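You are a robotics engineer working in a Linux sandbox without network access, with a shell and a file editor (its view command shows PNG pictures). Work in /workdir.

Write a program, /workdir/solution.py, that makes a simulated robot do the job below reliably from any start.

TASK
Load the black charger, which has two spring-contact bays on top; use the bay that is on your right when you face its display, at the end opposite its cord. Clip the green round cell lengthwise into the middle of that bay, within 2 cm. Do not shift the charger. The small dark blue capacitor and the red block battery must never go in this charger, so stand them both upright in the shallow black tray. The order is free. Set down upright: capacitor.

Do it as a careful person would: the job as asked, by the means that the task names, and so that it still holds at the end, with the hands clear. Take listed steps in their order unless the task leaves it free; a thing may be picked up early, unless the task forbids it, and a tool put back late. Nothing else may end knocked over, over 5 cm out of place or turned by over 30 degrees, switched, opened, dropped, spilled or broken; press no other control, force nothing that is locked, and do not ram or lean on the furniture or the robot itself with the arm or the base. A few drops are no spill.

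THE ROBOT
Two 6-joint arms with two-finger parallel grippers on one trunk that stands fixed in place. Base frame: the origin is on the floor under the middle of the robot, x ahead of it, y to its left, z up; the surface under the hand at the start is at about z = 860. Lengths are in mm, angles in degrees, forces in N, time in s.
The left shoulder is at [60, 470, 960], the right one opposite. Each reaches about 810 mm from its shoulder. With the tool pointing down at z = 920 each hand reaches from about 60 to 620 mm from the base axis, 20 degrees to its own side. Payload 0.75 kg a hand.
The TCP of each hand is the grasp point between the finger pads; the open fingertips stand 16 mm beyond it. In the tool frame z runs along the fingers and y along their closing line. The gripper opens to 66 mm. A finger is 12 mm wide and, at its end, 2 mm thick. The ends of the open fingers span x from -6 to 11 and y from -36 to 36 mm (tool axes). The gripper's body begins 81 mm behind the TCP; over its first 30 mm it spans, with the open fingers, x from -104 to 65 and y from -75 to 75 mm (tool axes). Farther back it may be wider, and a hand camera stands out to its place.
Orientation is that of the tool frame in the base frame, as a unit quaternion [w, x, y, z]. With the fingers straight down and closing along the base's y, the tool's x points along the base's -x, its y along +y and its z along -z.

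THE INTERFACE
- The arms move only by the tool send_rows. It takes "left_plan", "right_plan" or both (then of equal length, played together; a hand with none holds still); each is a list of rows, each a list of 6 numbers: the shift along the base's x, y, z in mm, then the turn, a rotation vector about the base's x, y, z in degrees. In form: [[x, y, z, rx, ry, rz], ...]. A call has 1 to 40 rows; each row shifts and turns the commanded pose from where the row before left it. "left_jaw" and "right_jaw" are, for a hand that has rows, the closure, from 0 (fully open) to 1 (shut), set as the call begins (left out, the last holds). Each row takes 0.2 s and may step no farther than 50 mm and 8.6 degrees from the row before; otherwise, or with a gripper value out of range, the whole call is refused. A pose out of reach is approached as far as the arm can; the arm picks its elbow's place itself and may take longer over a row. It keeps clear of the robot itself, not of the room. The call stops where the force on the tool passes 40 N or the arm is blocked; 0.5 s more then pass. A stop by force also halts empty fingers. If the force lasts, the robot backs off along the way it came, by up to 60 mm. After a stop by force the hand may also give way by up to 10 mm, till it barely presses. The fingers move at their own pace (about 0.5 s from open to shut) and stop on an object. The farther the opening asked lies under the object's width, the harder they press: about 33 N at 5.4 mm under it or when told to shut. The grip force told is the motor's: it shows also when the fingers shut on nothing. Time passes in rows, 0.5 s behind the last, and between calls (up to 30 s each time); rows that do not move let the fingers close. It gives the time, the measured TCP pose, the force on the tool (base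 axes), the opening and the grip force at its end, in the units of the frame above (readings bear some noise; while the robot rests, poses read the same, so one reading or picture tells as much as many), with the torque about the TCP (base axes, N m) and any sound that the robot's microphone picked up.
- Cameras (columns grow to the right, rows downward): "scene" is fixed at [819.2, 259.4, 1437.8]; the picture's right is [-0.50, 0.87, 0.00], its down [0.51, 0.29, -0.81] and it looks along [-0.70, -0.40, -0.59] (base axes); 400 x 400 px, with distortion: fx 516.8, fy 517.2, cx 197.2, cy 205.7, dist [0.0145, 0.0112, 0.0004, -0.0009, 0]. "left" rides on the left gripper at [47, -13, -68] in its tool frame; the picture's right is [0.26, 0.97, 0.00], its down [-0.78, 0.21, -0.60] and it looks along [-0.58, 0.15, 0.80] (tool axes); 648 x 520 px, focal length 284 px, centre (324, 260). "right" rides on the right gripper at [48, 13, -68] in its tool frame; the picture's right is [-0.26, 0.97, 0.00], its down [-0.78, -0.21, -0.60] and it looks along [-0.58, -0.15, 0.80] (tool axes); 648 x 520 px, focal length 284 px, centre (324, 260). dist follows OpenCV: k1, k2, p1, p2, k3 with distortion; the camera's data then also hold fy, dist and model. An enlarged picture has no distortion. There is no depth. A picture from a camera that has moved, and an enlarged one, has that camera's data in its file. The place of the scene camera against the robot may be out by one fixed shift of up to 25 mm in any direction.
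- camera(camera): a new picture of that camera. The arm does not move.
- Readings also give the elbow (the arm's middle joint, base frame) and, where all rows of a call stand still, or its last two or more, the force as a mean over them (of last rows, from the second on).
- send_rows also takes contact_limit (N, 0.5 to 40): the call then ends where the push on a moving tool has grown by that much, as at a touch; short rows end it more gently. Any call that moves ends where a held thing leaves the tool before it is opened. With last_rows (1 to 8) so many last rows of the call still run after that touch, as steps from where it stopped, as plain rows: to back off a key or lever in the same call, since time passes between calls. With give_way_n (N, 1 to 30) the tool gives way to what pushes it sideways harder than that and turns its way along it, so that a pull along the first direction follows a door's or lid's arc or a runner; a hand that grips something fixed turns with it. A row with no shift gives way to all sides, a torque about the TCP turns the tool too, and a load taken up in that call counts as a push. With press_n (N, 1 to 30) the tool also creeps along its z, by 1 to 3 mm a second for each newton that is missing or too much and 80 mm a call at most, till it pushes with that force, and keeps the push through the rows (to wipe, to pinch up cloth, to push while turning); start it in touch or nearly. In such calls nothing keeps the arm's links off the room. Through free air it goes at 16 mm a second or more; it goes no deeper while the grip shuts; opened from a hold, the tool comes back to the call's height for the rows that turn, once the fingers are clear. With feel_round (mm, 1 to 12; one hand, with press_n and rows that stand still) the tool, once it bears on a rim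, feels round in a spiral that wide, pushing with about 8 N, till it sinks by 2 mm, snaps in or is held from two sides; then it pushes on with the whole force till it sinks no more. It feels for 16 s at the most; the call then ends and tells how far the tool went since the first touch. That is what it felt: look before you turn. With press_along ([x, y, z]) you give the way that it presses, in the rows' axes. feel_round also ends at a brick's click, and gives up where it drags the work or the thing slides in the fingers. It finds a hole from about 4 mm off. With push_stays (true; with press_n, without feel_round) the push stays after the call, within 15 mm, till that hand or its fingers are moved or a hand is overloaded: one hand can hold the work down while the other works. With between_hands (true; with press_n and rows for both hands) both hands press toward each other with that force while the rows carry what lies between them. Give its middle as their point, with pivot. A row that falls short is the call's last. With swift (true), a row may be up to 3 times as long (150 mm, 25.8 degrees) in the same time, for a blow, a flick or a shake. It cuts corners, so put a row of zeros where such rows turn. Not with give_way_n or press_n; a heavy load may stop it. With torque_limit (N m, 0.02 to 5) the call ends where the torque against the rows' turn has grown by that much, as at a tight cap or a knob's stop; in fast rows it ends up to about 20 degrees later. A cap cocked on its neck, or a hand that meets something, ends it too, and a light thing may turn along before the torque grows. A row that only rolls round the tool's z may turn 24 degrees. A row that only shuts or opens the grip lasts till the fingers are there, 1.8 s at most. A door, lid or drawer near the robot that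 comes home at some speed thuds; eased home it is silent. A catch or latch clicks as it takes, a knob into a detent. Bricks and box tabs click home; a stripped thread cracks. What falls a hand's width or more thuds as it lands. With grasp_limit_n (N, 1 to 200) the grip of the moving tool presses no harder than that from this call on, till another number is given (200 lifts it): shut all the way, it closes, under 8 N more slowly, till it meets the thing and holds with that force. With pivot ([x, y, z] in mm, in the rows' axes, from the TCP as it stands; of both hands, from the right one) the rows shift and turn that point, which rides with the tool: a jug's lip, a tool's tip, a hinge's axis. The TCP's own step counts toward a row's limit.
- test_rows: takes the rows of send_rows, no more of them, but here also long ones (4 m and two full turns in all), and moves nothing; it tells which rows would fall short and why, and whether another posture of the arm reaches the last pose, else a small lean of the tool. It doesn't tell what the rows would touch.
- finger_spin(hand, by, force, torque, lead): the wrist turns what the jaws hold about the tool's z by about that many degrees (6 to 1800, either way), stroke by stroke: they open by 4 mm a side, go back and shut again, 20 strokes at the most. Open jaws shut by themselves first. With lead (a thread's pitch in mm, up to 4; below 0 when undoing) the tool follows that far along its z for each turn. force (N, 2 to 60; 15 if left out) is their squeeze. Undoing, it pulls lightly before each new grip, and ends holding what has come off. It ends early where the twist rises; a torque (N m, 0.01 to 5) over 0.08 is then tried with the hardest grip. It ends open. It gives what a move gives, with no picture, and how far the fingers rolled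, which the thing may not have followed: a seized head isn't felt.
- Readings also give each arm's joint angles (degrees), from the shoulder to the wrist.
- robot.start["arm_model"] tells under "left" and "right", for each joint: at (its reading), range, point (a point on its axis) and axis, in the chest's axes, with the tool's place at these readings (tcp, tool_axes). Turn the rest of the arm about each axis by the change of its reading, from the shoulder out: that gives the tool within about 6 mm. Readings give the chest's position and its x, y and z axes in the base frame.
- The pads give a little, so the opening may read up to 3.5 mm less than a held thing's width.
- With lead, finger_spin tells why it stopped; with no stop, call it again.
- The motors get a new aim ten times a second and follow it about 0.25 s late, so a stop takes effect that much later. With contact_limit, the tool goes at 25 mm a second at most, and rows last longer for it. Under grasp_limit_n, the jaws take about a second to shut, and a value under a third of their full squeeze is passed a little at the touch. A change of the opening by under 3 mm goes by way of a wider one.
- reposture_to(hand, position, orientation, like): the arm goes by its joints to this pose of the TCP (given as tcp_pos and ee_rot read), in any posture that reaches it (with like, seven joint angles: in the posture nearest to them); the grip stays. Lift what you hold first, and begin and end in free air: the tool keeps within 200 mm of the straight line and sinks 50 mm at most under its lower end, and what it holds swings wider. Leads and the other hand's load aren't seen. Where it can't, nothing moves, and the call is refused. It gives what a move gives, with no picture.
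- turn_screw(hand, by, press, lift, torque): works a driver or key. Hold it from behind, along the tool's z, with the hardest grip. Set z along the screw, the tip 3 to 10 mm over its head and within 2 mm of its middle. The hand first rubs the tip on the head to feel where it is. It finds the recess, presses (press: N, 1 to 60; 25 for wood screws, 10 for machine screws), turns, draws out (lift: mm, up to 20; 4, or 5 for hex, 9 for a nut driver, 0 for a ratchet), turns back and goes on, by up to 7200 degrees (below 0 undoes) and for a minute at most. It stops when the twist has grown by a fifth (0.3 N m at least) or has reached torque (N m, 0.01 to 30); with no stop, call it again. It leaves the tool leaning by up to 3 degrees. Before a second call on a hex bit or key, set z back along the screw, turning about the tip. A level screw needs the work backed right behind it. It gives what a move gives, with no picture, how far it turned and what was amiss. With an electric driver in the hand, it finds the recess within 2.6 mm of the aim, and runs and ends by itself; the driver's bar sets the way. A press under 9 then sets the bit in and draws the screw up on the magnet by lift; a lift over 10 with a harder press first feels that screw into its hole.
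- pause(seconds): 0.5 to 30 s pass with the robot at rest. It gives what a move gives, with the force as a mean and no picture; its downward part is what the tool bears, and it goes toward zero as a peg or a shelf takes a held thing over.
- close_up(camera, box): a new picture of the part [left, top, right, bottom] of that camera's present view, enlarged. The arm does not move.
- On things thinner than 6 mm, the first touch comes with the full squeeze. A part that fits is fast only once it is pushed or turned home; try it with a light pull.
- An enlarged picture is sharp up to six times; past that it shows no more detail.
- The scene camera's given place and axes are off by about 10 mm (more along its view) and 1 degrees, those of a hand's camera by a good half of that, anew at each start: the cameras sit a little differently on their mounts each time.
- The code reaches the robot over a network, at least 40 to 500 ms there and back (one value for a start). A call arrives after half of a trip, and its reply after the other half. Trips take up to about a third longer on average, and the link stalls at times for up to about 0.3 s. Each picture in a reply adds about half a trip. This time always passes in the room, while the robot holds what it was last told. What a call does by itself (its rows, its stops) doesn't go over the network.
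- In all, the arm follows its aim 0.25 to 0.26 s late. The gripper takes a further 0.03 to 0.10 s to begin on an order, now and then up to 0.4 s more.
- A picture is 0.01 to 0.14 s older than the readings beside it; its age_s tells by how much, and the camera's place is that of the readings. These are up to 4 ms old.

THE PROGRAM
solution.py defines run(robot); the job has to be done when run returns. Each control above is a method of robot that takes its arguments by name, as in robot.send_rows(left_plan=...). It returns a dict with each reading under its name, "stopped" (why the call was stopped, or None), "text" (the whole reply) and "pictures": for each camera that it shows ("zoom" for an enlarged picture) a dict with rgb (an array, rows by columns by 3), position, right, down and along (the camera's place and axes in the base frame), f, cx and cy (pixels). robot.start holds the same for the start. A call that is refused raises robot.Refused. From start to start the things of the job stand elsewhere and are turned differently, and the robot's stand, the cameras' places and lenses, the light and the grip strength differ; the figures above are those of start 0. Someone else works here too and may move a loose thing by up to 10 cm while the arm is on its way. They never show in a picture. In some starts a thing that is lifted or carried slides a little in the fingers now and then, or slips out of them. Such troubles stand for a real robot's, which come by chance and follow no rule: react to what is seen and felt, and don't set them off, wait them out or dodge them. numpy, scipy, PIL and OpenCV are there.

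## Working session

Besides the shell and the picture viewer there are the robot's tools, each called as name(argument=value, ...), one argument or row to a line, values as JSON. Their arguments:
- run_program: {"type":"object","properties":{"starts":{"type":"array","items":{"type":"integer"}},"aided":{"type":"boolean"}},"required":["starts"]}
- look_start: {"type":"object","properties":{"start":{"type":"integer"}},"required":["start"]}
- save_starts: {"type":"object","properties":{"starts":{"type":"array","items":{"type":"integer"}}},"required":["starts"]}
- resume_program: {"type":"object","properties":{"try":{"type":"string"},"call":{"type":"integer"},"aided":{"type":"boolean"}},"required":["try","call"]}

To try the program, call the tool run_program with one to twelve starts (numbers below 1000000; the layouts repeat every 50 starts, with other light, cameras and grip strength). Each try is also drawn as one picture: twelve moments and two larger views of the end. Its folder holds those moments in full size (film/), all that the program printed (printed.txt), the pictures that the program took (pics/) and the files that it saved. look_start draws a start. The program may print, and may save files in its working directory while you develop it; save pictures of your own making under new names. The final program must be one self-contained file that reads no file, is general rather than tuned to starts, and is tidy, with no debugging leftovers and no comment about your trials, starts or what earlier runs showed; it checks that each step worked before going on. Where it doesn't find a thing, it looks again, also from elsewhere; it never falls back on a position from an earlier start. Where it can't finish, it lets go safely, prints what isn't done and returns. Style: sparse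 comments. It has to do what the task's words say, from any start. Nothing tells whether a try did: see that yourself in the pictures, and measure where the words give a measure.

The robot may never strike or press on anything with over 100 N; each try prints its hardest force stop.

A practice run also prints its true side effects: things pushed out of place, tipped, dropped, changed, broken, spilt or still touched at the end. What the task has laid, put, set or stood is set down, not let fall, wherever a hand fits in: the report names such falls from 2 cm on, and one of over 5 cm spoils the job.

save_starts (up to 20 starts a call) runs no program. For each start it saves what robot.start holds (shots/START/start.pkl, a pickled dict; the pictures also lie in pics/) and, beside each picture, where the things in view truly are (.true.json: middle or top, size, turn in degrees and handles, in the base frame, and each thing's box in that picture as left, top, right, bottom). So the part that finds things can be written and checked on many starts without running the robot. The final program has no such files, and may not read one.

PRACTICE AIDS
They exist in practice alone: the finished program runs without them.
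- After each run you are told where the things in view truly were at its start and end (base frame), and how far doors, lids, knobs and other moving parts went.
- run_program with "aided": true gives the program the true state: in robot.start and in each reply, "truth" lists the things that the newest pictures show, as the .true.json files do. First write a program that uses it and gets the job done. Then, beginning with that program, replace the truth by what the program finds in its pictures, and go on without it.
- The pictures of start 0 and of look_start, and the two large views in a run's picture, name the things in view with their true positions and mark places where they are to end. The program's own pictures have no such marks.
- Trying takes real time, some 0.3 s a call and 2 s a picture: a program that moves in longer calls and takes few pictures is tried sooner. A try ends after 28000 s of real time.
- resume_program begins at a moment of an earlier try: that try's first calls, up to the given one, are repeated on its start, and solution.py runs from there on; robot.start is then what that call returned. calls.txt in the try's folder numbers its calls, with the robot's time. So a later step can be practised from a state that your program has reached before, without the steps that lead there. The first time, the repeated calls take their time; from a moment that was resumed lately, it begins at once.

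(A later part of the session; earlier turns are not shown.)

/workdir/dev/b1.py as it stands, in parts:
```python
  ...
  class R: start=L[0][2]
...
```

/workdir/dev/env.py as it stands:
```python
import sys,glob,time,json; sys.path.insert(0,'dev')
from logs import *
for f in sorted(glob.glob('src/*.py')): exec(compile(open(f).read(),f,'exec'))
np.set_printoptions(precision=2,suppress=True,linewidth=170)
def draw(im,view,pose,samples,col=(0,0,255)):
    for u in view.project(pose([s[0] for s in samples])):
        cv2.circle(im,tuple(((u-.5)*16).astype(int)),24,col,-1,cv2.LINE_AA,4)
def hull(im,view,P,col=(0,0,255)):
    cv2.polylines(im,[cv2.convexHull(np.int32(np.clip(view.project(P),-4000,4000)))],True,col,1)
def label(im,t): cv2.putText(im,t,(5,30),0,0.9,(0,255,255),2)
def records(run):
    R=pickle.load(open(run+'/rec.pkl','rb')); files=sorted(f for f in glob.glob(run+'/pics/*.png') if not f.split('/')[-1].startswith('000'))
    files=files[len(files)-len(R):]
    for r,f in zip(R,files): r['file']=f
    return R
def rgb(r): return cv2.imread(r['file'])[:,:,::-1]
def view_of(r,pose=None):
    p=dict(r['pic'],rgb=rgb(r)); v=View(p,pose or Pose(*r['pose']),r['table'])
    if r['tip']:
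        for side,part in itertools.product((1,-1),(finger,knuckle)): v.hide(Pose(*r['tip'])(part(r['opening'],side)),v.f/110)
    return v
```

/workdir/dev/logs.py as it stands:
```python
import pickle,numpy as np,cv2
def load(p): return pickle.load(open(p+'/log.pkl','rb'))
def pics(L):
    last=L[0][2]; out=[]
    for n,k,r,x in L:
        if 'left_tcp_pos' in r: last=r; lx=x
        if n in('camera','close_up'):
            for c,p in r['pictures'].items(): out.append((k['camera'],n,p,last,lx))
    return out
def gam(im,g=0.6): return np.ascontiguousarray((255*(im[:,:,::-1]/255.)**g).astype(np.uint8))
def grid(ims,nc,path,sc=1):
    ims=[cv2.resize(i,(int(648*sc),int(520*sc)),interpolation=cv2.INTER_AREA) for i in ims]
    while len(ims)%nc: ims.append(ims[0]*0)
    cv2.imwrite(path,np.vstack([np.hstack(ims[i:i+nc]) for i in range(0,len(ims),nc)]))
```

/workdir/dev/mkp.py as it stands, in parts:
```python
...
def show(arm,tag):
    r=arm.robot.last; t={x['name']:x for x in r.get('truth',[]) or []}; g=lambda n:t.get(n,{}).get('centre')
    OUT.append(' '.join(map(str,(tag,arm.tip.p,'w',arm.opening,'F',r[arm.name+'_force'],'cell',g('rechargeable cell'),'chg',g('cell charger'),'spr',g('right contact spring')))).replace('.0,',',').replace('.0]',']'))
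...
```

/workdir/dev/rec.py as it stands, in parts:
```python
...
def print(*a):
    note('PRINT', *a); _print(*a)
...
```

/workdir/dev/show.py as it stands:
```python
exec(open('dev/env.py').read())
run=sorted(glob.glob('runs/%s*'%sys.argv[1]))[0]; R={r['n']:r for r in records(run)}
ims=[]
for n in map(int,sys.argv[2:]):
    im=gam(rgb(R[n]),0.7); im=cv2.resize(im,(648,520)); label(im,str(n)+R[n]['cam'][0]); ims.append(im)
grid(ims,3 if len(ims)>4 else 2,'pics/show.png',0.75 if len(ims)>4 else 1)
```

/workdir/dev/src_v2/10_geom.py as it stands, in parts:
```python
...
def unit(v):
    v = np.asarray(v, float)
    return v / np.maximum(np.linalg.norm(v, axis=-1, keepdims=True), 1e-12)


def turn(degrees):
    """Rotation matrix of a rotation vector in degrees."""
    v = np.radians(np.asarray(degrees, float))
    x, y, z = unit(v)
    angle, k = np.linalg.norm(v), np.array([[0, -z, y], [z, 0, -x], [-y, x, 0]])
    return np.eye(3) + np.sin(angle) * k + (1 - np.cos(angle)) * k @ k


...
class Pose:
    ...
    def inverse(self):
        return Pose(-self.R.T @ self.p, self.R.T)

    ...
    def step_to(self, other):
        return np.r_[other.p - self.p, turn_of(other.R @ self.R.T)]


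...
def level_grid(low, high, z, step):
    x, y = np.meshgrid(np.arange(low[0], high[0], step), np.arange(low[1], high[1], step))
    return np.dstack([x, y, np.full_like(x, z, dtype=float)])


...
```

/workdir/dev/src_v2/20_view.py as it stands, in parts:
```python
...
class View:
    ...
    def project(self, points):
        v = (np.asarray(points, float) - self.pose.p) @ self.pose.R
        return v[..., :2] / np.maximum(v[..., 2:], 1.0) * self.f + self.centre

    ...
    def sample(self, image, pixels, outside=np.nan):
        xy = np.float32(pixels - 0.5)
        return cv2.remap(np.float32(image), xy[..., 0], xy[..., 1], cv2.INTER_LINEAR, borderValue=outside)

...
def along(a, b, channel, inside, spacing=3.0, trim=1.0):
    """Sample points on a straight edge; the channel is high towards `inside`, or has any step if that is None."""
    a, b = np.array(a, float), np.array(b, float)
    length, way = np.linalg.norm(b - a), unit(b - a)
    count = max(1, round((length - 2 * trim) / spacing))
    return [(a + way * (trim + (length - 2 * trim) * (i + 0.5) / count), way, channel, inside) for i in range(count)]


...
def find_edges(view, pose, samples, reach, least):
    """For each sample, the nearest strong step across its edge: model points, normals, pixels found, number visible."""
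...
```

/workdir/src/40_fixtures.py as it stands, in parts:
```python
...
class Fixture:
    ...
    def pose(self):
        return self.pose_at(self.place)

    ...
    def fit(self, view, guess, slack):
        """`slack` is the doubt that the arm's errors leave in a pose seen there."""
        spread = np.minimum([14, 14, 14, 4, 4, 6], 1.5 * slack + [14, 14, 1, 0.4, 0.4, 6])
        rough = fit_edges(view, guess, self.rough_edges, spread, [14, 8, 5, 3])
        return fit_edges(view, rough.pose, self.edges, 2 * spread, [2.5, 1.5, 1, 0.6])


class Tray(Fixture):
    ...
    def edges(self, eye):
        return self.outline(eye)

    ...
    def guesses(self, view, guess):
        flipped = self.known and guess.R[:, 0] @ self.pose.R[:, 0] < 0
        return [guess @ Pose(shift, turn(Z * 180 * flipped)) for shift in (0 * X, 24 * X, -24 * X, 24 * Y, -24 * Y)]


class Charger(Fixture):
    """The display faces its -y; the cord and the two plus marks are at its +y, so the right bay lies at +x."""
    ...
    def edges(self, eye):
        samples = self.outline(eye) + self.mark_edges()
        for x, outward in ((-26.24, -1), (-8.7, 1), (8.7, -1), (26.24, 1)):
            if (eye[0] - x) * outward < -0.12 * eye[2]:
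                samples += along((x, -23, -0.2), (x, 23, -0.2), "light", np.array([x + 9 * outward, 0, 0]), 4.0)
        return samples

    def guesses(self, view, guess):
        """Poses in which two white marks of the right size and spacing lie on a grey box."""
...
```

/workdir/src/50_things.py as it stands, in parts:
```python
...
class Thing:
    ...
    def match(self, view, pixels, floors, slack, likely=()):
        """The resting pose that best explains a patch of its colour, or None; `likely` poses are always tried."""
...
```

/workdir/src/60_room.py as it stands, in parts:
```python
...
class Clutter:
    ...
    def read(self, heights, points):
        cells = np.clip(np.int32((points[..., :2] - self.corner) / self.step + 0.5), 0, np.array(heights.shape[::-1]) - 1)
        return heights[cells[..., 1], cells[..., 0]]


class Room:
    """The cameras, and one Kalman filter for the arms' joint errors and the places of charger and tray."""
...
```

```bash
cd /workdir && awk '/^PLAN.* cell /{f=1} f' runs/024_start5/notes.txt | grep -v "battery False\|capacitor False\|^route\|spring" | sed 's/  */ /g' | cut -c1-150 | head -48; python3 dev/show.py 024_start5 69 74 87 116 >/dev/null 2>&1
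```

```text
PLAN 51 cell right open 30 [ 321.9 -139.3 864.4] y90 p-29 r5 bay cost 5.7
spot 54 right cell True [ 316.6 -139.2 863.2] z [-0.1 1. -0. ] err [-1.4 0.8 -3.8]
spot 55 right battery True [275.3 160.7 883.9] z [-0. 0. 1.] err [-19.7 -37.3 -0.1]
spot 59 right cell True [ 316.1 -135.2 864.5] z [-0.1 1. -0. ] err [-1.9 4.8 -2.5]
settle 60 [ 0.9 0.5 2.3 -0.5 -0. 0.2] F [ 0.2 -2.8 5.7]
settle 63 [-0. 0.5 0.2 0.9 0.1 0.1] F [-9.1 -8.4 0.8]
grip 64 12.6 27.1 [ 315.3 -134.3 862.2] y93 p-28 r0
hold 67 share 1.00 37 [-0.2 -0. -2.3] z [-49.8 -0.1 28.4] err [-1.4 4.5 -2.9] w 12.6
learn 70 right charger share 0.84 58 miss [-1.9 -1. -5.4 -1. -1. -1.5] surprise 23.2 True [423.7 -12.3 2.5]
hold 72 share 0.95 35 [-0.1 0. -2.3] z [-49.8 -0.1 28.4] err [-7.3 -4.9 -1.3] w 12.6
settle 78 [-1. -0.1 0.9 0.5 -0. 0.1] F [5.3 6. 5.3]
LAY 79 model [15.3 2.6 8.6] true [16. -5. 29.] [899.0, 924.0]
 ~ 80 rechargeable cell 447 -4 909 yaw 0.0 tilt 17
grip 80 17.6 0.2 [439. -8.2 908.8] y94 p-15 r-4
learn 85 right charger share 0.85 132 miss [-0.8 4.8 -1.7 -1.4 0. -0.3] surprise 39.5 True [423.1 -8.6 1.9]
spot 87 right cell True [439.1 -12.5 909.1] z [-0. 0.9 -0.3] err [-7.9 -8.5 0.1]
not yet 87 cell [15.8 -4.4 6.6] [ -1.3 53.9 -19.3] true [17. -4. 26.] [895.0, 923.0]
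PRESS 87 right [439.8 -3.3 910.4] y93 p-19 r-4 stretch 556
learn 90 right charger share 0.90 131 miss [ 0.8 0.4 0.6 -0.9 -0.3 -0.1] surprise 9.8 True [422.7 -8.3 1.5]
spot 92 right cell True [439.4 -12.4 910.3] z [-0. 0.9 -0.3] err [-7.6 -8.4 1.3]
settle 93 [ 0.2 0.3 -0.9 -0.6 0.3 -0.1] F [2. 1.5 6.1]
push 95 [-0.1 2.8 -4. ] [436.4 -10.8 919. ] [ -8.7 -10.7 2.3] w 8.9 1.1 true [15. -4. 26.]
push 96 [-0.1 4.9 -7. ] [433.5 -9.5 915.8] [-10. -13.8 2.9] w 9.5 1.8 true [14. -5. 25.]
push 97 [ -0.1 5. -10. ] [432.7 -7.9 916.2] [-5. -8.1 10.1] w 8.8 1.1 true [14. -5. 25.]
push 98 [ -0.1 5. -13. ] [432.8 -7.8 915.9] [15.1 13. 21.9] w 8.6 2.3 true [14. -5. 25.]
push 99 [ -0.1 5. -16. ] [432.7 -8.1 915.8] [ 5.4 3.6 19.6] w 8.7 3.1 true [14. -5. 25.]
push 100 [ -0.1 5. -19. ] [432.5 -8.1 915.5] [15.6 15.7 27.4] w 9.1 4.1 true [14. -5. 24.]
 STOP 101 stopped in row 2 (right hand): the force on the tool passed its limit at 40 N (the readings are from after the stop); the commanded pose is 
HOME False [439.8 -17.2 910.4] rise 9.0
settle 103 [ 0.1 -0.1 -1.9 0.1 -0. -0.3] F [-19.1 -21.3 -4.9]
push 105 [ 0.1 -2.8 -4. ] [440.1 11. 910.3] [1.3 4.8 9.3] w 9.3 13.9 true [14. -6. 25.]
 STOP 106 stopped in row 3 (right hand): the held thing left the tool; the commanded pose is now the measured one
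HOME True [439.1 10.8 910.4] rise 0.0
learn 110 right charger share 0.92 134 miss [ 0.2 0.9 0.1 -0.5 -0.1 -0.2] surprise 2.4 True [422.9 -7.4 1.2]
spot 112 right cell True [436.4 -14.1 908.8] z [ 0.2 0.9 -0.3] err [-6.6 -7.1 0.8]
learn 114 right charger share 0.91 133 miss [-0.1 0.4 -0.8 -0.4 -0.1 0. ] surprise 4.9 True [423. -7.1 1.2]
spot 116 right cell True [436.5 -13.9 908.3] z [ 0.2 0.9 -0.3] err [-6.5 -6.9 0.3]
not yet 116 cell [13.4 -7. 5.8] [ 12.9 53.6 -15.8] true [13. -7. 25.] [893.0, 924.0]
PRESS 116 right [439.8 -2.1 910.4] y92 p-19 r-4 stretch 557
learn 119 right charger share 0.94 135 miss [-0.8 -0.8 0.4 -0.3 -0.1 -0. ] surprise 5.0 True [422.6 -7.3 1.1]
spot 121 right cell True [435.7 -15.1 909.7] z [ 0.2 0.9 -0.3] err [-7.3 -8.1 1.7]
PRINT TROUBLE 121 the cell doesn't show in the bay
learn 124 right charger share 0.94 133 miss [ 0.1 -0.1 0.4 -0.2 0. 0. ] surprise 0.9 True [422.6 -7.3 1. ]
spot 126 right cell True [436.2 -14.8 910. ] z [ 0.2 0.9 -0.3] err [-6.8 -7.8 2. ]
not yet 126 cell [13.5 -7.7 7.5] [ 13. 53.5 -15.8] true [13. -7. 25.] [893.0, 924.0]
PLAN 126 cell right open 30 [436.5 -14.2 908.5] y78 p-23 r-2 bay cost 2.4
spot 129 right cell True [435.4 -15. 909.4] z [ 0.2 0.9 -0.3] err [-7.6 -8. 1.4]
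spot 130 right capacitor True [430.4 107.8 871.8] z [-0. -0. 1.] err [-9.6 -8.2 -3.2]
```

```bash
cd /workdir && head -22 runs/024_start5/notes.txt | sed 's/  */ /g' | cut -c1-150; echo; head -16 runs/023_start5/notes.txt | sed 's/  */ /g' | cut -c1-150; grep -m3 -A0 "learn 7[0-9]\|learn 8[0-9]" runs/023_start5/notes.txt; cat dev/c4.py; python3 dev/c4.py 024_start5 c 70 85
```

```text
grip 4 24.2 0.1 [240.1 400.1 958.7] y0 p0 r0
learn 9 left charger share 0.93 155 miss [433.8 3. -1.1 2.5 -2.1 -2.8] surprise 1.0 True [423.7 -9.3 -2.1]
learn 12 left charger share 0.99 143 miss [ 1. -0. -0.2 -0.2 0.2 0.1] surprise 0.7 True [425.3 -7.6 -1.5]
learn 15 left charger share 0.93 151 miss [ 0.8 -1.1 -0. -0.2 0.2 -0. ] surprise 1.9 True [429.8 -6.1 -0.6]
learn 19 left tray share 0.95 103 miss [ 372.8 -253.3 2.6 0.9 -0.7 -0.3] surprise 4.1 True [ 374. -252.9 0.3]
grip 23 24.8 0.1 [ 240.8 -400.1 960.6] y0 p0 r0
learn 28 right tray share 1.00 108 miss [ 1.2 9.6 -0.2 1.8 2.5 -1.4] surprise 1.8 True [ 384.4 -248.6 1. ]
learn 31 right tray share 1.00 104 miss [ 0. 0.9 0.6 0.2 -1. -0.2] surprise 1.0 True [ 383.3 -248.9 0.9]
learn 34 right tray share 1.00 96 miss [ 0.1 -0.8 0. 1.1 -1.1 -0.2] surprise 1.5 True [ 381.3 -250.1 0.8]
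learn 37 right charger share 0.65 108 miss [-4.1 -0.5 5.5 4.4 0.5 2.2] surprise 33.3 True [431.2 -6.6 4.1]
spot 39 right battery True [291.6 172.8 882.4] z [-0. -0. 1.] err [ -3.4 -25.2 -1.6]
spot 42 right capacitor True [435.4 105.6 872. ] z [-0. -0. 1.] err [ -4.6 -10.4 -3. ]
spot 43 right cell False
spot 45 scene cell True [ 328.2 -130.5 855.5] z [0. 1. 0.] err [ 10.2 9.5 -11.5]
spot 46 right cell False
spot 48 scene cell True [ 328.1 -130.5 855.5] z [0. 1. 0.] err [ 10.1 9.5 -11.5]
spot 51 right cell True [ 322.1 -140.5 866.4] z [-0.1 1. 0. ] err [ 4.1 -0.5 -0.6]
not yet 51 cell [-118.4 -125.7 -36.1] [-3.4 57.2 0.1] true [-112. -140. -16.] [860.0, 874.0]
PLAN 51 cell right open 30 [ 321.9 -139.3 864.4] y90 p-29 r5 bay cost 5.7
spot 54 right cell True [ 316.6 -139.2 863.2] z [-0.1 1. -0. ] err [-1.4 0.8 -3.8]
spot 55 right battery True [275.3 160.7 883.9] z [-0. 0. 1.] err [-19.7 -37.3 -0.1]
spot 56 right capacitor False

grip 4 24.2 0.2 [239.6 400. 958.5] y0 p0 r0
learn 9 left charger share 0.93 154 miss [434.2 2.9 -0.1 2.5 -2.1 -2.7] surprise 1.1 True [424. -9.7 -2. ]
learn 12 left charger share 0.99 143 miss [ 0.8 0. -1.3 -0.2 0.2 0. ] surprise 3.0 True [427.7 -4.8 -0.5]
learn 15 left charger share 0.92 150 miss [-0.4 -0.6 -0.7 0.1 0.3 0. ] surprise 2.1 True [428.2 -5. -0.9]
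learn 19 left tray share 0.95 103 miss [ 371.6 -252.9 2.9 0.8 -0.8 -0.5] surprise 4.9 True [ 373.2 -252.4 0.2]
grip 23 24.3 0.0 [ 240.8 -400.3 960.7] y0 p0 r0
learn 28 right tray share 1.00 108 miss [ 1.8 9.3 -0.2 2.1 2.6 -1.2] surprise 2.1 True [ 383.9 -248.2 1. ]
learn 31 right tray share 1.00 105 miss [ 0.1 0.7 0.2 0.1 -1.1 -0.2] surprise 0.9 True [ 382.4 -248.6 0.8]
learn 34 right tray share 1.00 97 miss [ 0.5 -0.7 0.2 1. -1. -0.1] surprise 1.3 True [ 380.6 -249.7 0.7]
learn 38 right charger share 0.88 162 miss [-4.3 1.6 4. 0.4 -0.4 0. ] surprise 9.3 True [436.1 -1.9 0.2]
spot 40 right battery True [300.9 193.3 882.5] z [-0. -0. 1.] err [ 5.9 -4.7 -1.5]
spot 43 right capacitor True [446. 113.9 872. ] z [-0. -0. 1.] err [ 6. -2.1 -3. ]
spot 44 right cell False
spot 46 scene cell True [ 328.2 -130.5 855.5] z [0. 1. 0.] err [ 10.2 9.5 -11.5]
spot 47 right cell False
spot 49 scene cell True [ 328.1 -130.5 855.4] z [0. 1. 0.] err [ 10.1 9.5 -11.6]
learn 72 right charger share 1.00 61 miss [-0.8 -1.4 -3.   0.1  0.  -0. ] surprise 4.3 True [432.8  -5.9   0. ]
--
learn 82 right charger share 0.82 117 miss [ 0.   0.2 -0.2 -0.   0.3  0. ] surprise 0.4 True [432.7  -5.8   0. ]
--
learn 87 right charger share 0.89 124 miss [-0.2  0.3 -0.3  0.1 -0.1  0.1] surprise 0.6 True [432.7  -5.7   0.1]
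exec(open('dev/env.py').read())
run=glob.glob('runs/%s*'%sys.argv[1])[0]; R={r['n']:r for r in records(run)}; ns=sorted(R)
F={'t':Tray,'c':Charger}[sys.argv[2]](); sl={'t':slice(27,30),'c':slice(24,27)}[sys.argv[2]]
ims=[]
for n in map(int,sys.argv[3:]):
    v=view_of(R[n]); im=gam(rgb(R[n]),0.7); place=R[ns[ns.index(n)+1]]['state'][sl]; pose=F.pose_at(place)
    f=F.fit(v,pose,np.array([3,3,3,1,1,1])); print(n,place,f.pose.p,f.share,f.count)
    draw(im,v,f.pose,F.edges(f.pose.inverse()(v.pose.p))); label(im,str(n)); ims.append(im)
grid(ims,3 if len(ims)>4 else 2,'pics/show.png',0.75 if len(ims)>4 else 1)
70 [423.72 -12.3    2.51] [429.21  -7.7  897.16] 0.75 66
85 [423.12  -8.57   1.87] [422.89 -13.72 903.15] 0.53125 68
```

View /workdir/pics/show.png

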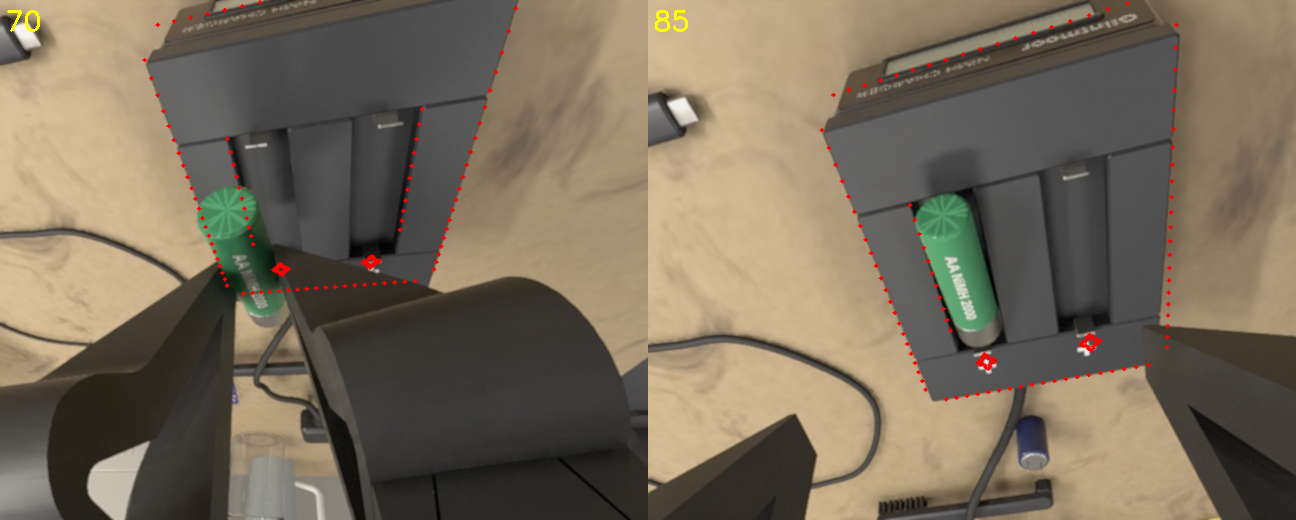

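```bash
cd /workdir && cat > dev/c6.py <<'E'
# replay Room.sight's fitting on a recorded zoom: c6.py RUN t|c n...
exec(open('dev/env.py').read())
run=sorted(glob.glob('runs/%s*'%sys.argv[1]))[0]; R={r['n']:r for r in records(run)}; ns=sorted(R)
F={'t':Tray,'c':Charger}[sys.argv[2]](); sl={'t':slice(27,30),'c':slice(24,27)}[sys.argv[2]]
ims=[]
for n in map(int,sys.argv[3:]):
    v=view_of(R[n]); im=gam(rgb(R[n]),0.7); F.place=R[n]['state'][sl]; F.known=True
    fits=[F.fit(v,g,np.array([4,4,4,1.5,1.5,1.5])) for g in F.guesses(v,F.pose)]
    for f in fits: print(n,F.pose.step_to(f.pose),'%.2f'%f.share,f.count)
    f=max(fits,key=lambda f:f.count)
    draw(im,v,f.pose,F.edges(f.pose.inverse()(v.pose.p))); label(im,str(n)); ims.append(im)
grid(ims,3 if len(ims)>4 else 2,'pics/show.png',0.75 if len(ims)>4 else 1)
E
python3 dev/c6.py 024_start5 c 37 70; cat runs/01[89]*/notes.txt runs/02*/notes.txt | grep ^learn | awk '{s=$6; for(i=1;i<=NF;i++) if($i=="surprise"){u=$(i+1); ok=$(i+2)}; b=(s<0.75?"<.75":s<0.8?"<.8":s<0.85?"<.85":">=.85"); c=(u<8?"u<8":u<15?"u<15":u<25?"u<25":u<40?"u<40":"u>40"); n[$4" "b" "c]++} END{for(k in n) print k, n[k]}' | sort
```

```text
37 [-4.01 -2.39  5.29  6.01  0.5   3.06] 0.51 84
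37 [-17.2  -10.59  22.67  -1.37  -2.41  -1.17] 0.39 63
37 [-4.05 -2.37  5.4   6.12  0.58  3.17] 0.51 84
37 [-4.02 -2.77  4.99  6.58 -0.78  1.89] 0.50 83
70 [-2.01 -1.05 -5.35 -0.9  -1.41 -1.57] 0.75 66
charger <.75 u<25 1
charger <.75 u<40 1
charger <.75 u<8 3
charger <.8 u<15 1
charger <.8 u<25 3
charger <.8 u<8 7
charger <.85 u<15 2
charger <.85 u<25 3
charger <.85 u<8 24
charger <.85 u>40 2
charger >=.85 u<15 24
charger >=.85 u<25 12
charger >=.85 u<40 8
charger >=.85 u<8 269
charger >=.85 u>40 5
tray <.75 u<8 4
tray <.8 u<8 4
tray <.85 u<25 1
tray <.85 u<8 8
tray >=.85 u<8 156
```

View /workdir/pics/show.png

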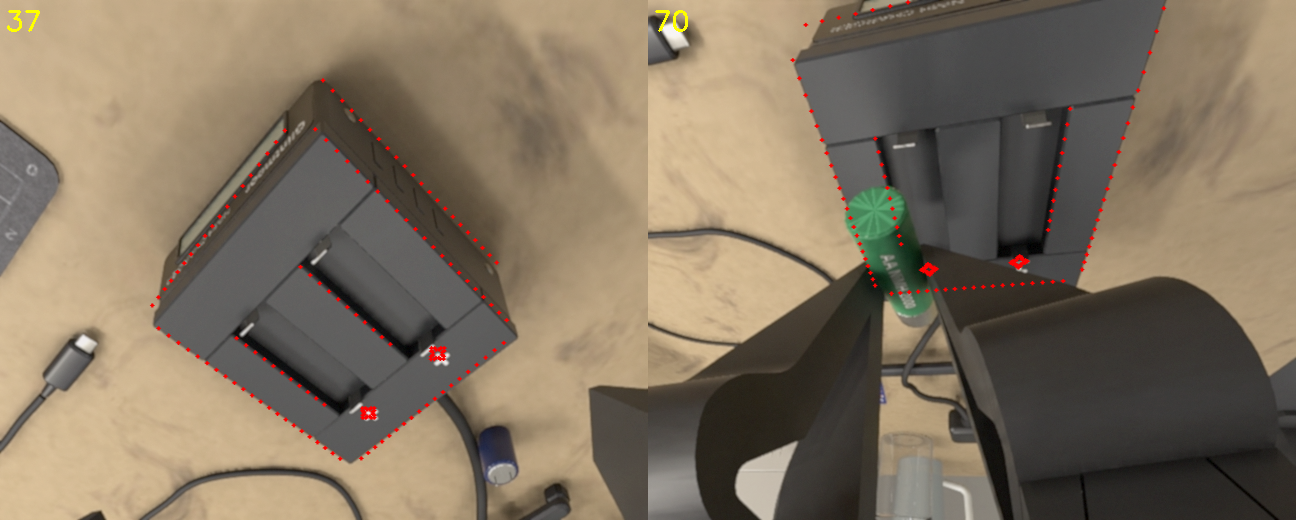

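```bash
cd /workdir && cat > dev/d1.py <<'E'
# collects recorded charger sightings
exec(open('dev/env.py').read())
import re
out=[]
for run in sorted(glob.glob('runs/0*_start*')):
    if int(run[5:8])<15: continue
    try: R={r['n']:r for r in records(run)}; L=open(run+'/notes.txt').read().splitlines()
    except Exception as e: continue
    ns=sorted(R); seen=set()
    for l in L:
        m=re.match(r'learn (\d+) (\w+) charger share ([\d.]+) (\d+).*surprise ([\d.]+) (\w+)',l)
        if m and int(m[1]) in R and int(m[1]) not in seen:
            n=int(m[1]); seen.add(n); r=R[n]; i=ns.index(n)
            if i+1>=len(ns): continue
            out.append(dict(run=run,n=n,r=r,after=R[ns[i+1]]['state'][24:27],share=float(m[3]),count=int(m[4]),surprise=float(m[5])))
print(len(out)); pickle.dump(out,open('dev/sightings.pkl','wb'))
import collections; print(collections.Counter(o['run'][5:] for o in out))
E
python3 dev/d1.py
```

```text
495
Counter({'016_start3': 67, '016_start10': 65, '019_start1': 33, '019_start6': 33, '019_start4': 31, '019_start5': 31, '019_start2': 30, '019_start8': 29, '019_start7': 16, '019_start9': 16, '020_start9': 16, '023_start5': 16, '023_start15': 14, '024_start5': 13, '023_start9': 11, '023_start1': 10, '020_start1': 9, '024_start1': 9, '024_start15': 9, '024_start29': 9, '018_start10': 8, '018_start14': 8, '018_start3': 8, '018_start1': 4})
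```

```bash
cd /workdir && cat > dev/d2.py <<'E'
exec(open('dev/env.py').read())
S=pickle.load(open('dev/sightings.pkl','rb')); F=Charger(); F.known=True
rng=np.random.default_rng(0); tops=[]; fronts=[]; eyes=[]
for o in S:
    if o['share']<0.9 or o['count']<125: continue
    v=view_of(o['r']); F.place=o['after']
    f=F.fit(v,F.pose,np.array([4,4,4,1.5,1.5,1.5]))
    if f.share<0.9: continue
    eye=f.pose.inverse()(v.pose.p); eyes.append(eye)
    g=level_grid((-46,-52),(46,52),0,0.125)
    im=v.sample(v.rgb,v.project(f.pose(g)),0); tops.append((eye,im))
    if unit(eye-[0,-48,-20])[1]<-0.3:
        g=level_grid((-46,-46),(46,4),0,0.125); g=np.dstack([g[...,0],np.full_like(g[...,0],-47.8),g[...,1]])
        fronts.append(v.sample(v.rgb,v.project(f.pose(g)),0))
    if len(tops)>110: break
print(len(tops),len(fronts)); pickle.dump(tops,open('/tmp/tops.pkl','wb'))
def show(a): return np.uint8(np.clip(a/1.3,0,1)**0.7*255)[::-1,:,::-1]
A=np.median([t for e,t in tops if e[1]<-30],axis=0); B=np.median([t for e,t in tops if e[1]>30],axis=0)
cv2.imwrite('pics/show.png',np.hstack([show(A),show(B)]))
for name,M in (('from minus',A),('from plus',B)):
    L=M.mean(axis=2); y=-52+0.125*np.arange(L.shape[0]); x=-46+0.125*np.arange(L.shape[1])
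    for lab,xs in (('shoulder',(29,39)),('bay side',(21.5,24.5)),('left tab',(-19,-16))):
        p=L[:,(x>xs[0])&(x<xs[1])].mean(axis=1)
        for lo,hi in ((-32,-21),(21,32)):
            k=(y>=lo)&(y<=hi); print(name,lab,lo,' '.join('%d'%(100*q) for q in p[k][::4]))
E
python3 dev/d2.py
```

```text
111 1
from minus shoulder -32 49 49 49 49 49 49 49 49 49 49 47 31 27 39 49 49 49 49 49 49 49 49 49
from minus shoulder 21 45 45 45 45 45 45 45 45 46 42 30 28 39 45 45 45 45 45 45 45 45 45 46
from minus bay side -32 46 46 46 46 45 44 42 41 40 40 39 26 16 15 17 18 20 32 50 56 57 57 57
from minus bay side 21 62 61 61 61 61 61 62 62 60 59 59 59 60 59 51 42 40 40 40 40 40 40 41
from minus left tab -32 47 46 46 45 45 45 44 43 41 40 37 24 50 124 77 33 29 28 30 31 32 33 34
from minus left tab 21 32 28 25 21 18 19 21 22 23 23 24 39 94 119 80 47 43 43 44 44 49 75 104
from plus shoulder -32 47 47 47 47 47 47 47 47 47 44 35 32 40 46 47 47 47 47 47 47 47 47 47
from plus shoulder 21 53 53 53 53 53 53 53 53 53 47 30 29 47 53 53 54 54 54 54 54 54 54 54
from plus bay side -32 52 52 53 57 58 56 54 59 64 64 64 61 61 67 69 70 70 70 70 70 70 70 70
from plus bay side 21 27 26 26 25 24 24 24 24 24 22 21 26 43 50 50 50 50 50 51 51 51 51 51
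from plus left tab -32 48 51 67 70 63 58 60 60 60 52 53 52 52 51 50 44 35 27 22 19 16 15 16
from plus left tab 21 38 38 37 37 37 38 41 74 114 78 25 21 30 35 37 38 40 41 42 43 62 107 120
```

View /workdir/pics/show.png

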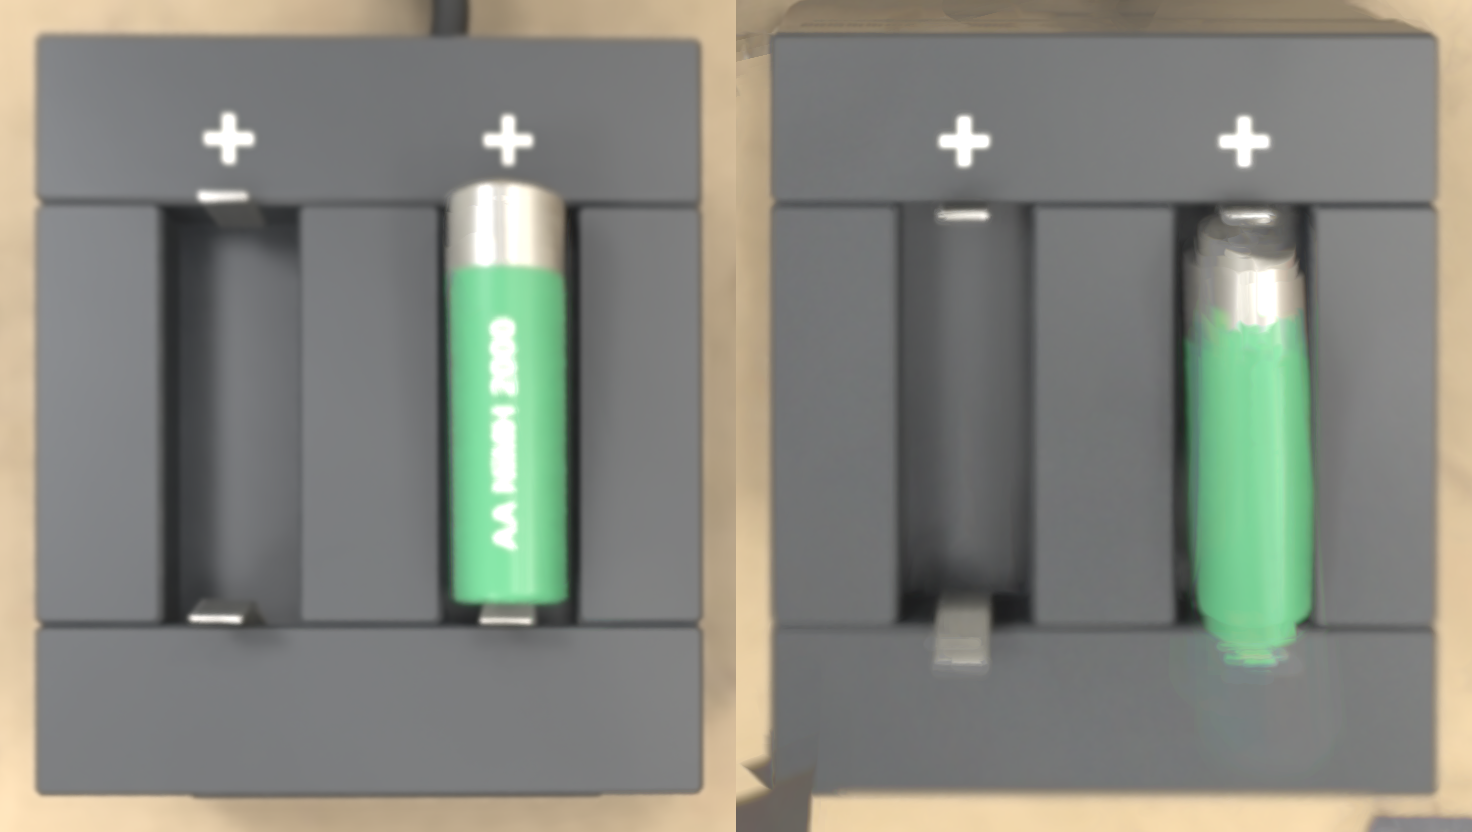

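```bash
cd /workdir && cat > dev/d3.py <<'E'
exec(open('dev/env.py').read())
S=pickle.load(open('dev/sightings.pkl','rb'))
S=[o for i,o in enumerate(S) if not o['run'].startswith('runs/016') or i%4==0]
S=[o for i,o in enumerate(S) if o['share']<0.9 or o['count']<100 or i%5==0]
if len(sys.argv)>1: exec(open(sys.argv[1]).read())
F=Charger(); F.known=True; rng=np.random.default_rng(0); rows=[]; slack=np.array([3,3,3,1.2,1.2,1.2])
def best(v):
    fits=[F.fit(v,g,slack) for g in F.guesses(v,F.pose)]
    return max(fits,key=lambda f:f.count)
t=time.time()
for o in S:
    v=view_of(o['r']); F.place=o['after'].copy(); P=v.pose
    fits=[]
    for k in range(3):
        d=rng.normal(size=6)*[3,3,3,1.3,1.3,1.3]*(k>0); c=F.pose.p
        v.pose=Pose(c+d[:3])@Pose(R=turn(d[3:]))@Pose(-c)@P
        f=best(v); f.pose=P@v.pose.inverse()@f.pose; fits.append(f)
    ref=max(fits,key=lambda f:f.count)
    dev=[np.linalg.norm(f.pose((17.5,0,0))-ref.pose((17.5,0,0))) for f in fits]
    eye=ref.pose.inverse()(P.p)
    rows.append((ref.share,ref.count,max(dev),fits[int(np.argmax(dev))].share,unit(eye-[0,-48,0])[1]))
    if max(dev)>2.5 or ref.share<0.75: print(o['run'][5:],o['n'],'ref %.2f'%ref.share,ref.count,'dev %.1f'%max(dev),'share %.2f'%fits[int(np.argmax(dev))].share,'eye',eye.round())
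rows=np.array(rows); print(len(rows),'share pct',np.percentile(rows[:,0],[5,25,50,75]),'dev pct',np.percentile(rows[:,2],[50,75,90,95]),'bad',(rows[:,2]>2.5).sum(),'front share',np.median(rows[rows[:,4]<-0.2,0]),(rows[:,4]<-0.2).sum(),'t',time.time()-t)
E
cat > /tmp/v1.py <<'E'
def seam_edges():
    return [s for y,(a,b),side in itertools.product((-26.35,26.35),((-41,-27),(-8,8),(27,41)),(-1,1)) for s in along((a,y+0.5*side,-0.1),(b,y+0.5*side,-0.1),"light",np.array([(a+b)/2,y+9*side,0]),4.0)]
_e=Charger.edges
Charger.edges=lambda self,eye:_e(self,eye)+seam_edges()
def outline_(self, eye):
    samples = []
    for normal, way in ((X, Y), (-X, Y), (Y, X), (-Y, X)):
        facing = unit(eye - normal * self.top) @ normal
        for corner, used in ((self.top, facing < 0.55), (self.foot, facing > 0.22 and normal[1]>-1)):
            middle = (normal + Z) * corner
            if used:
                samples += along(middle - way * corner, middle + way * corner, "grey", self.top * Z - 8 * Z, 4.0, self.radius)
    return samples
Charger.outline=outline_
E
(python3 dev/d3.py > /tmp/o0.txt &  python3 dev/d3.py /tmp/v1.py > /tmp/o1.txt; wait); tail -n 22 /tmp/o0.txt /tmp/o1.txt
```

```text
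==> /tmp/o0.txt <==
019_start6 331 ref 0.87 71 dev 32.7 share 0.52 eye [  7. -77.  79.]
019_start7 303 ref 0.68 53 dev 0.2 share 0.68 eye [ 39. -43.  96.]
019_start7 393 ref 0.65 57 dev 0.1 share 0.64 eye [ 41. -44.  92.]
019_start7 394 ref 0.65 58 dev 0.0 share 0.64 eye [ 42. -44.  92.]
019_start7 398 ref 0.72 103 dev 0.0 share 0.72 eye [-85.  12. 211.]
019_start9 295 ref 0.29 44 dev 10.7 share 0.21 eye [-104.   32.  201.]
020_start1 38 ref 0.80 148 dev 7.8 share 0.50 eye [-119. -138.  195.]
020_start9 206 ref 0.81 63 dev 24.1 share 0.48 eye [  4. -91.  75.]
023_start1 67 ref 0.84 86 dev 11.1 share 0.58 eye [ 4. 88. 62.]
023_start15 37 ref 0.72 134 dev 3.8 share 0.38 eye [-136. -139.  193.]
023_start5 38 ref 0.54 90 dev 0.0 share 0.53 eye [-110.  -84.  235.]
023_start5 82 ref 0.57 77 dev 0.1 share 0.54 eye [-29. -69. 149.]
023_start5 110 ref 0.89 133 dev 2.5 share 0.72 eye [ -5. -94. 138.]
024_start1 37 ref 0.79 147 dev 5.1 share 0.39 eye [-119. -139.  194.]
024_start15 37 ref 0.77 143 dev 7.3 share 0.47 eye [-135. -140.  194.]
024_start15 65 ref 0.86 68 dev 8.5 share 0.55 eye [ 3. 72. 73.]
024_start29 38 ref 0.54 89 dev 0.0 share 0.54 eye [-122.  -78.  234.]
024_start5 37 ref 0.60 99 dev 0.4 share 0.55 eye [-119.  -81.  231.]
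024_start5 70 ref 0.73 64 dev 2.9 share 0.74 eye [  2. -70. 103.]
024_start5 85 ref 0.54 69 dev 0.3 share 0.52 eye [-11. -73. 151.]
024_start5 141 ref 0.77 83 dev 3.5 share 0.67 eye [  7. -83.  90.]
204 share pct [0.64 0.8  0.86 0.91] dev pct [ 0.    0.02  6.66 10.18] bad 29 front share 0.8201438848920863 69 t 273.51713037490845

==> /tmp/o1.txt <==
023_start15 37 ref 0.32 66 dev 0.2 share 0.32 eye [-141. -102.  211.]
023_start15 65 ref 0.68 77 dev 0.0 share 0.68 eye [ 2. 72. 74.]
023_start15 78 ref 0.66 119 dev 0.0 share 0.66 eye [ -5. 117. 118.]
023_start5 38 ref 0.44 91 dev 0.0 share 0.44 eye [-110.  -84.  235.]
023_start5 72 ref 0.73 82 dev 0.0 share 0.72 eye [ -3. -69. 101.]
023_start5 82 ref 0.45 77 dev 0.4 share 0.39 eye [-29. -69. 149.]
023_start5 110 ref 0.85 153 dev 7.4 share 0.42 eye [ -5. -94. 138.]
024_start1 37 ref 0.36 75 dev 0.0 share 0.36 eye [-124. -103.  209.]
024_start1 66 ref 0.71 88 dev 0.0 share 0.71 eye [ 4. 89. 74.]
024_start15 37 ref 0.56 116 dev 4.6 share 0.32 eye [-135. -135.  198.]
024_start15 65 ref 0.70 79 dev 8.4 share 0.40 eye [ 3. 72. 73.]
024_start15 74 ref 0.70 127 dev 0.0 share 0.70 eye [ -3. 119. 117.]
024_start29 38 ref 0.43 89 dev 0.3 share 0.43 eye [-122.  -78.  234.]
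024_start29 63 ref 0.70 87 dev 0.0 share 0.70 eye [ 5. 74. 70.]
024_start29 75 ref 0.71 129 dev 0.0 share 0.71 eye [ -3. 123. 118.]
024_start29 80 ref 0.73 120 dev 0.0 share 0.73 eye [ -0. 128. 105.]
024_start5 37 ref 0.49 101 dev 0.3 share 0.44 eye [-119.  -83.  230.]
024_start5 70 ref 0.54 67 dev 3.0 share 0.54 eye [  3. -70. 103.]
024_start5 85 ref 0.41 69 dev 0.1 share 0.39 eye [-11. -73. 151.]
024_start5 141 ref 0.67 95 dev 3.6 share 0.52 eye [  7. -83.  90.]
024_start5 155 ref 0.77 141 dev 6.0 share 0.47 eye [   4. -110.  136.]
204 share pct [0.41 0.66 0.76 0.9 ] dev pct [0.   0.09 6.67 8.34] bad 37 front share 0.6368631368631368 68 t 277.53362703323364
```

```bash
cd /workdir && cat > dev/d4.py <<'E'
exec(open('dev/env.py').read())
S={(o['run'][5:],o['n']):o for o in pickle.load(open('dev/sightings.pkl','rb'))}
args=sys.argv[1:]
if args[0].endswith('.py'): exec(open(args.pop(0)).read())
F=Charger(); F.known=True; ims=[]
for a in args:
    run,n=a.split(':'); o=S[run,int(n)]; v=view_of(o['r']); F.place=o['after'].copy()
    fits=[F.fit(v,g,np.array([3,3,3,1.2,1.2,1.2])) for g in F.guesses(v,F.pose)]
    print(a,'online',o['share'],o['count'],[(F.pose.step_to(f.pose).round(1),round(f.share,2),f.count) for f in fits])
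    f=max(fits,key=lambda f:f.count); im=gam(rgb(o['r']),0.6); sm=F.edges(f.pose.inverse()(v.pose.p))
    draw(im,v,f.pose,sm); pts,nor,found,vis=find_edges(v,f.pose,sm,2.0,0.1)
    for u in found: cv2.circle(im,tuple(((u-.5)*16).astype(int)),24,(0,255,0),-1,cv2.LINE_AA,4)
    label(im,a); ims.append(im)
grid(ims,3 if len(ims)>4 else 2,'pics/show.png',0.75 if len(ims)>4 else 1)
E
python3 dev/d4.py /tmp/v1.py 023_start5:82 023_start5:38 024_start1:37 024_start29:75
```

```text
023_start5:82 online 0.82 117 [(array([ 0.1, -5.7,  1.3,  5.7, -0.2, -0.2]), np.float64(0.38), 62), (array([ 0.1, -5.7,  1.3,  5.7, -0.2, -0.2]), np.float64(0.38), 62), (array([ 0.1, -5.8,  1.4,  5.6, -0.2, -0.2]), np.float64(0.39), 64), (array([ 0.1, -5.7,  1.3,  5.7, -0.2, -0.2]), np.float64(0.38), 62)]
023_start5:38 online 0.88 162 [(array([-6.4, -2.2,  4.7,  6.6, -0.6,  2.2]), np.float64(0.44), 90), (array([-19.5,  -9.9,  22.3,  -1.4,  -2.2,  -0.8]), np.float64(0.35), 64), (array([-6.4, -2.2,  4.8,  6.7, -0.6,  2.2]), np.float64(0.44), 90), (array([-6.4, -2.2,  4.7,  6.7, -0.6,  2.2]), np.float64(0.43), 88)]
024_start1:37 online 0.79 147 [(array([-3.7, -2.1,  0.5,  7.8,  0.4,  1.6]), np.float64(0.36), 74), (array([-3.7, -2.1,  0.5,  7.8,  0.4,  1.6]), np.float64(0.36), 74), (array([-23.1, -15.4,  23.1,  -0.9,  -0.6,  -2.1]), np.float64(0.32), 64), (array([-3.7, -2.1,  0.5,  7.8,  0.4,  1.6]), np.float64(0.36), 74)]
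024_start29:75 online 0.87 109 [(array([ 0.1, -0.2, -0.1, -0.1,  0. ,  0. ]), np.float64(0.71), 129), (array([ 0.1, -0.2, -0.1, -0.1,  0. ,  0. ]), np.float64(0.71), 129)]
```

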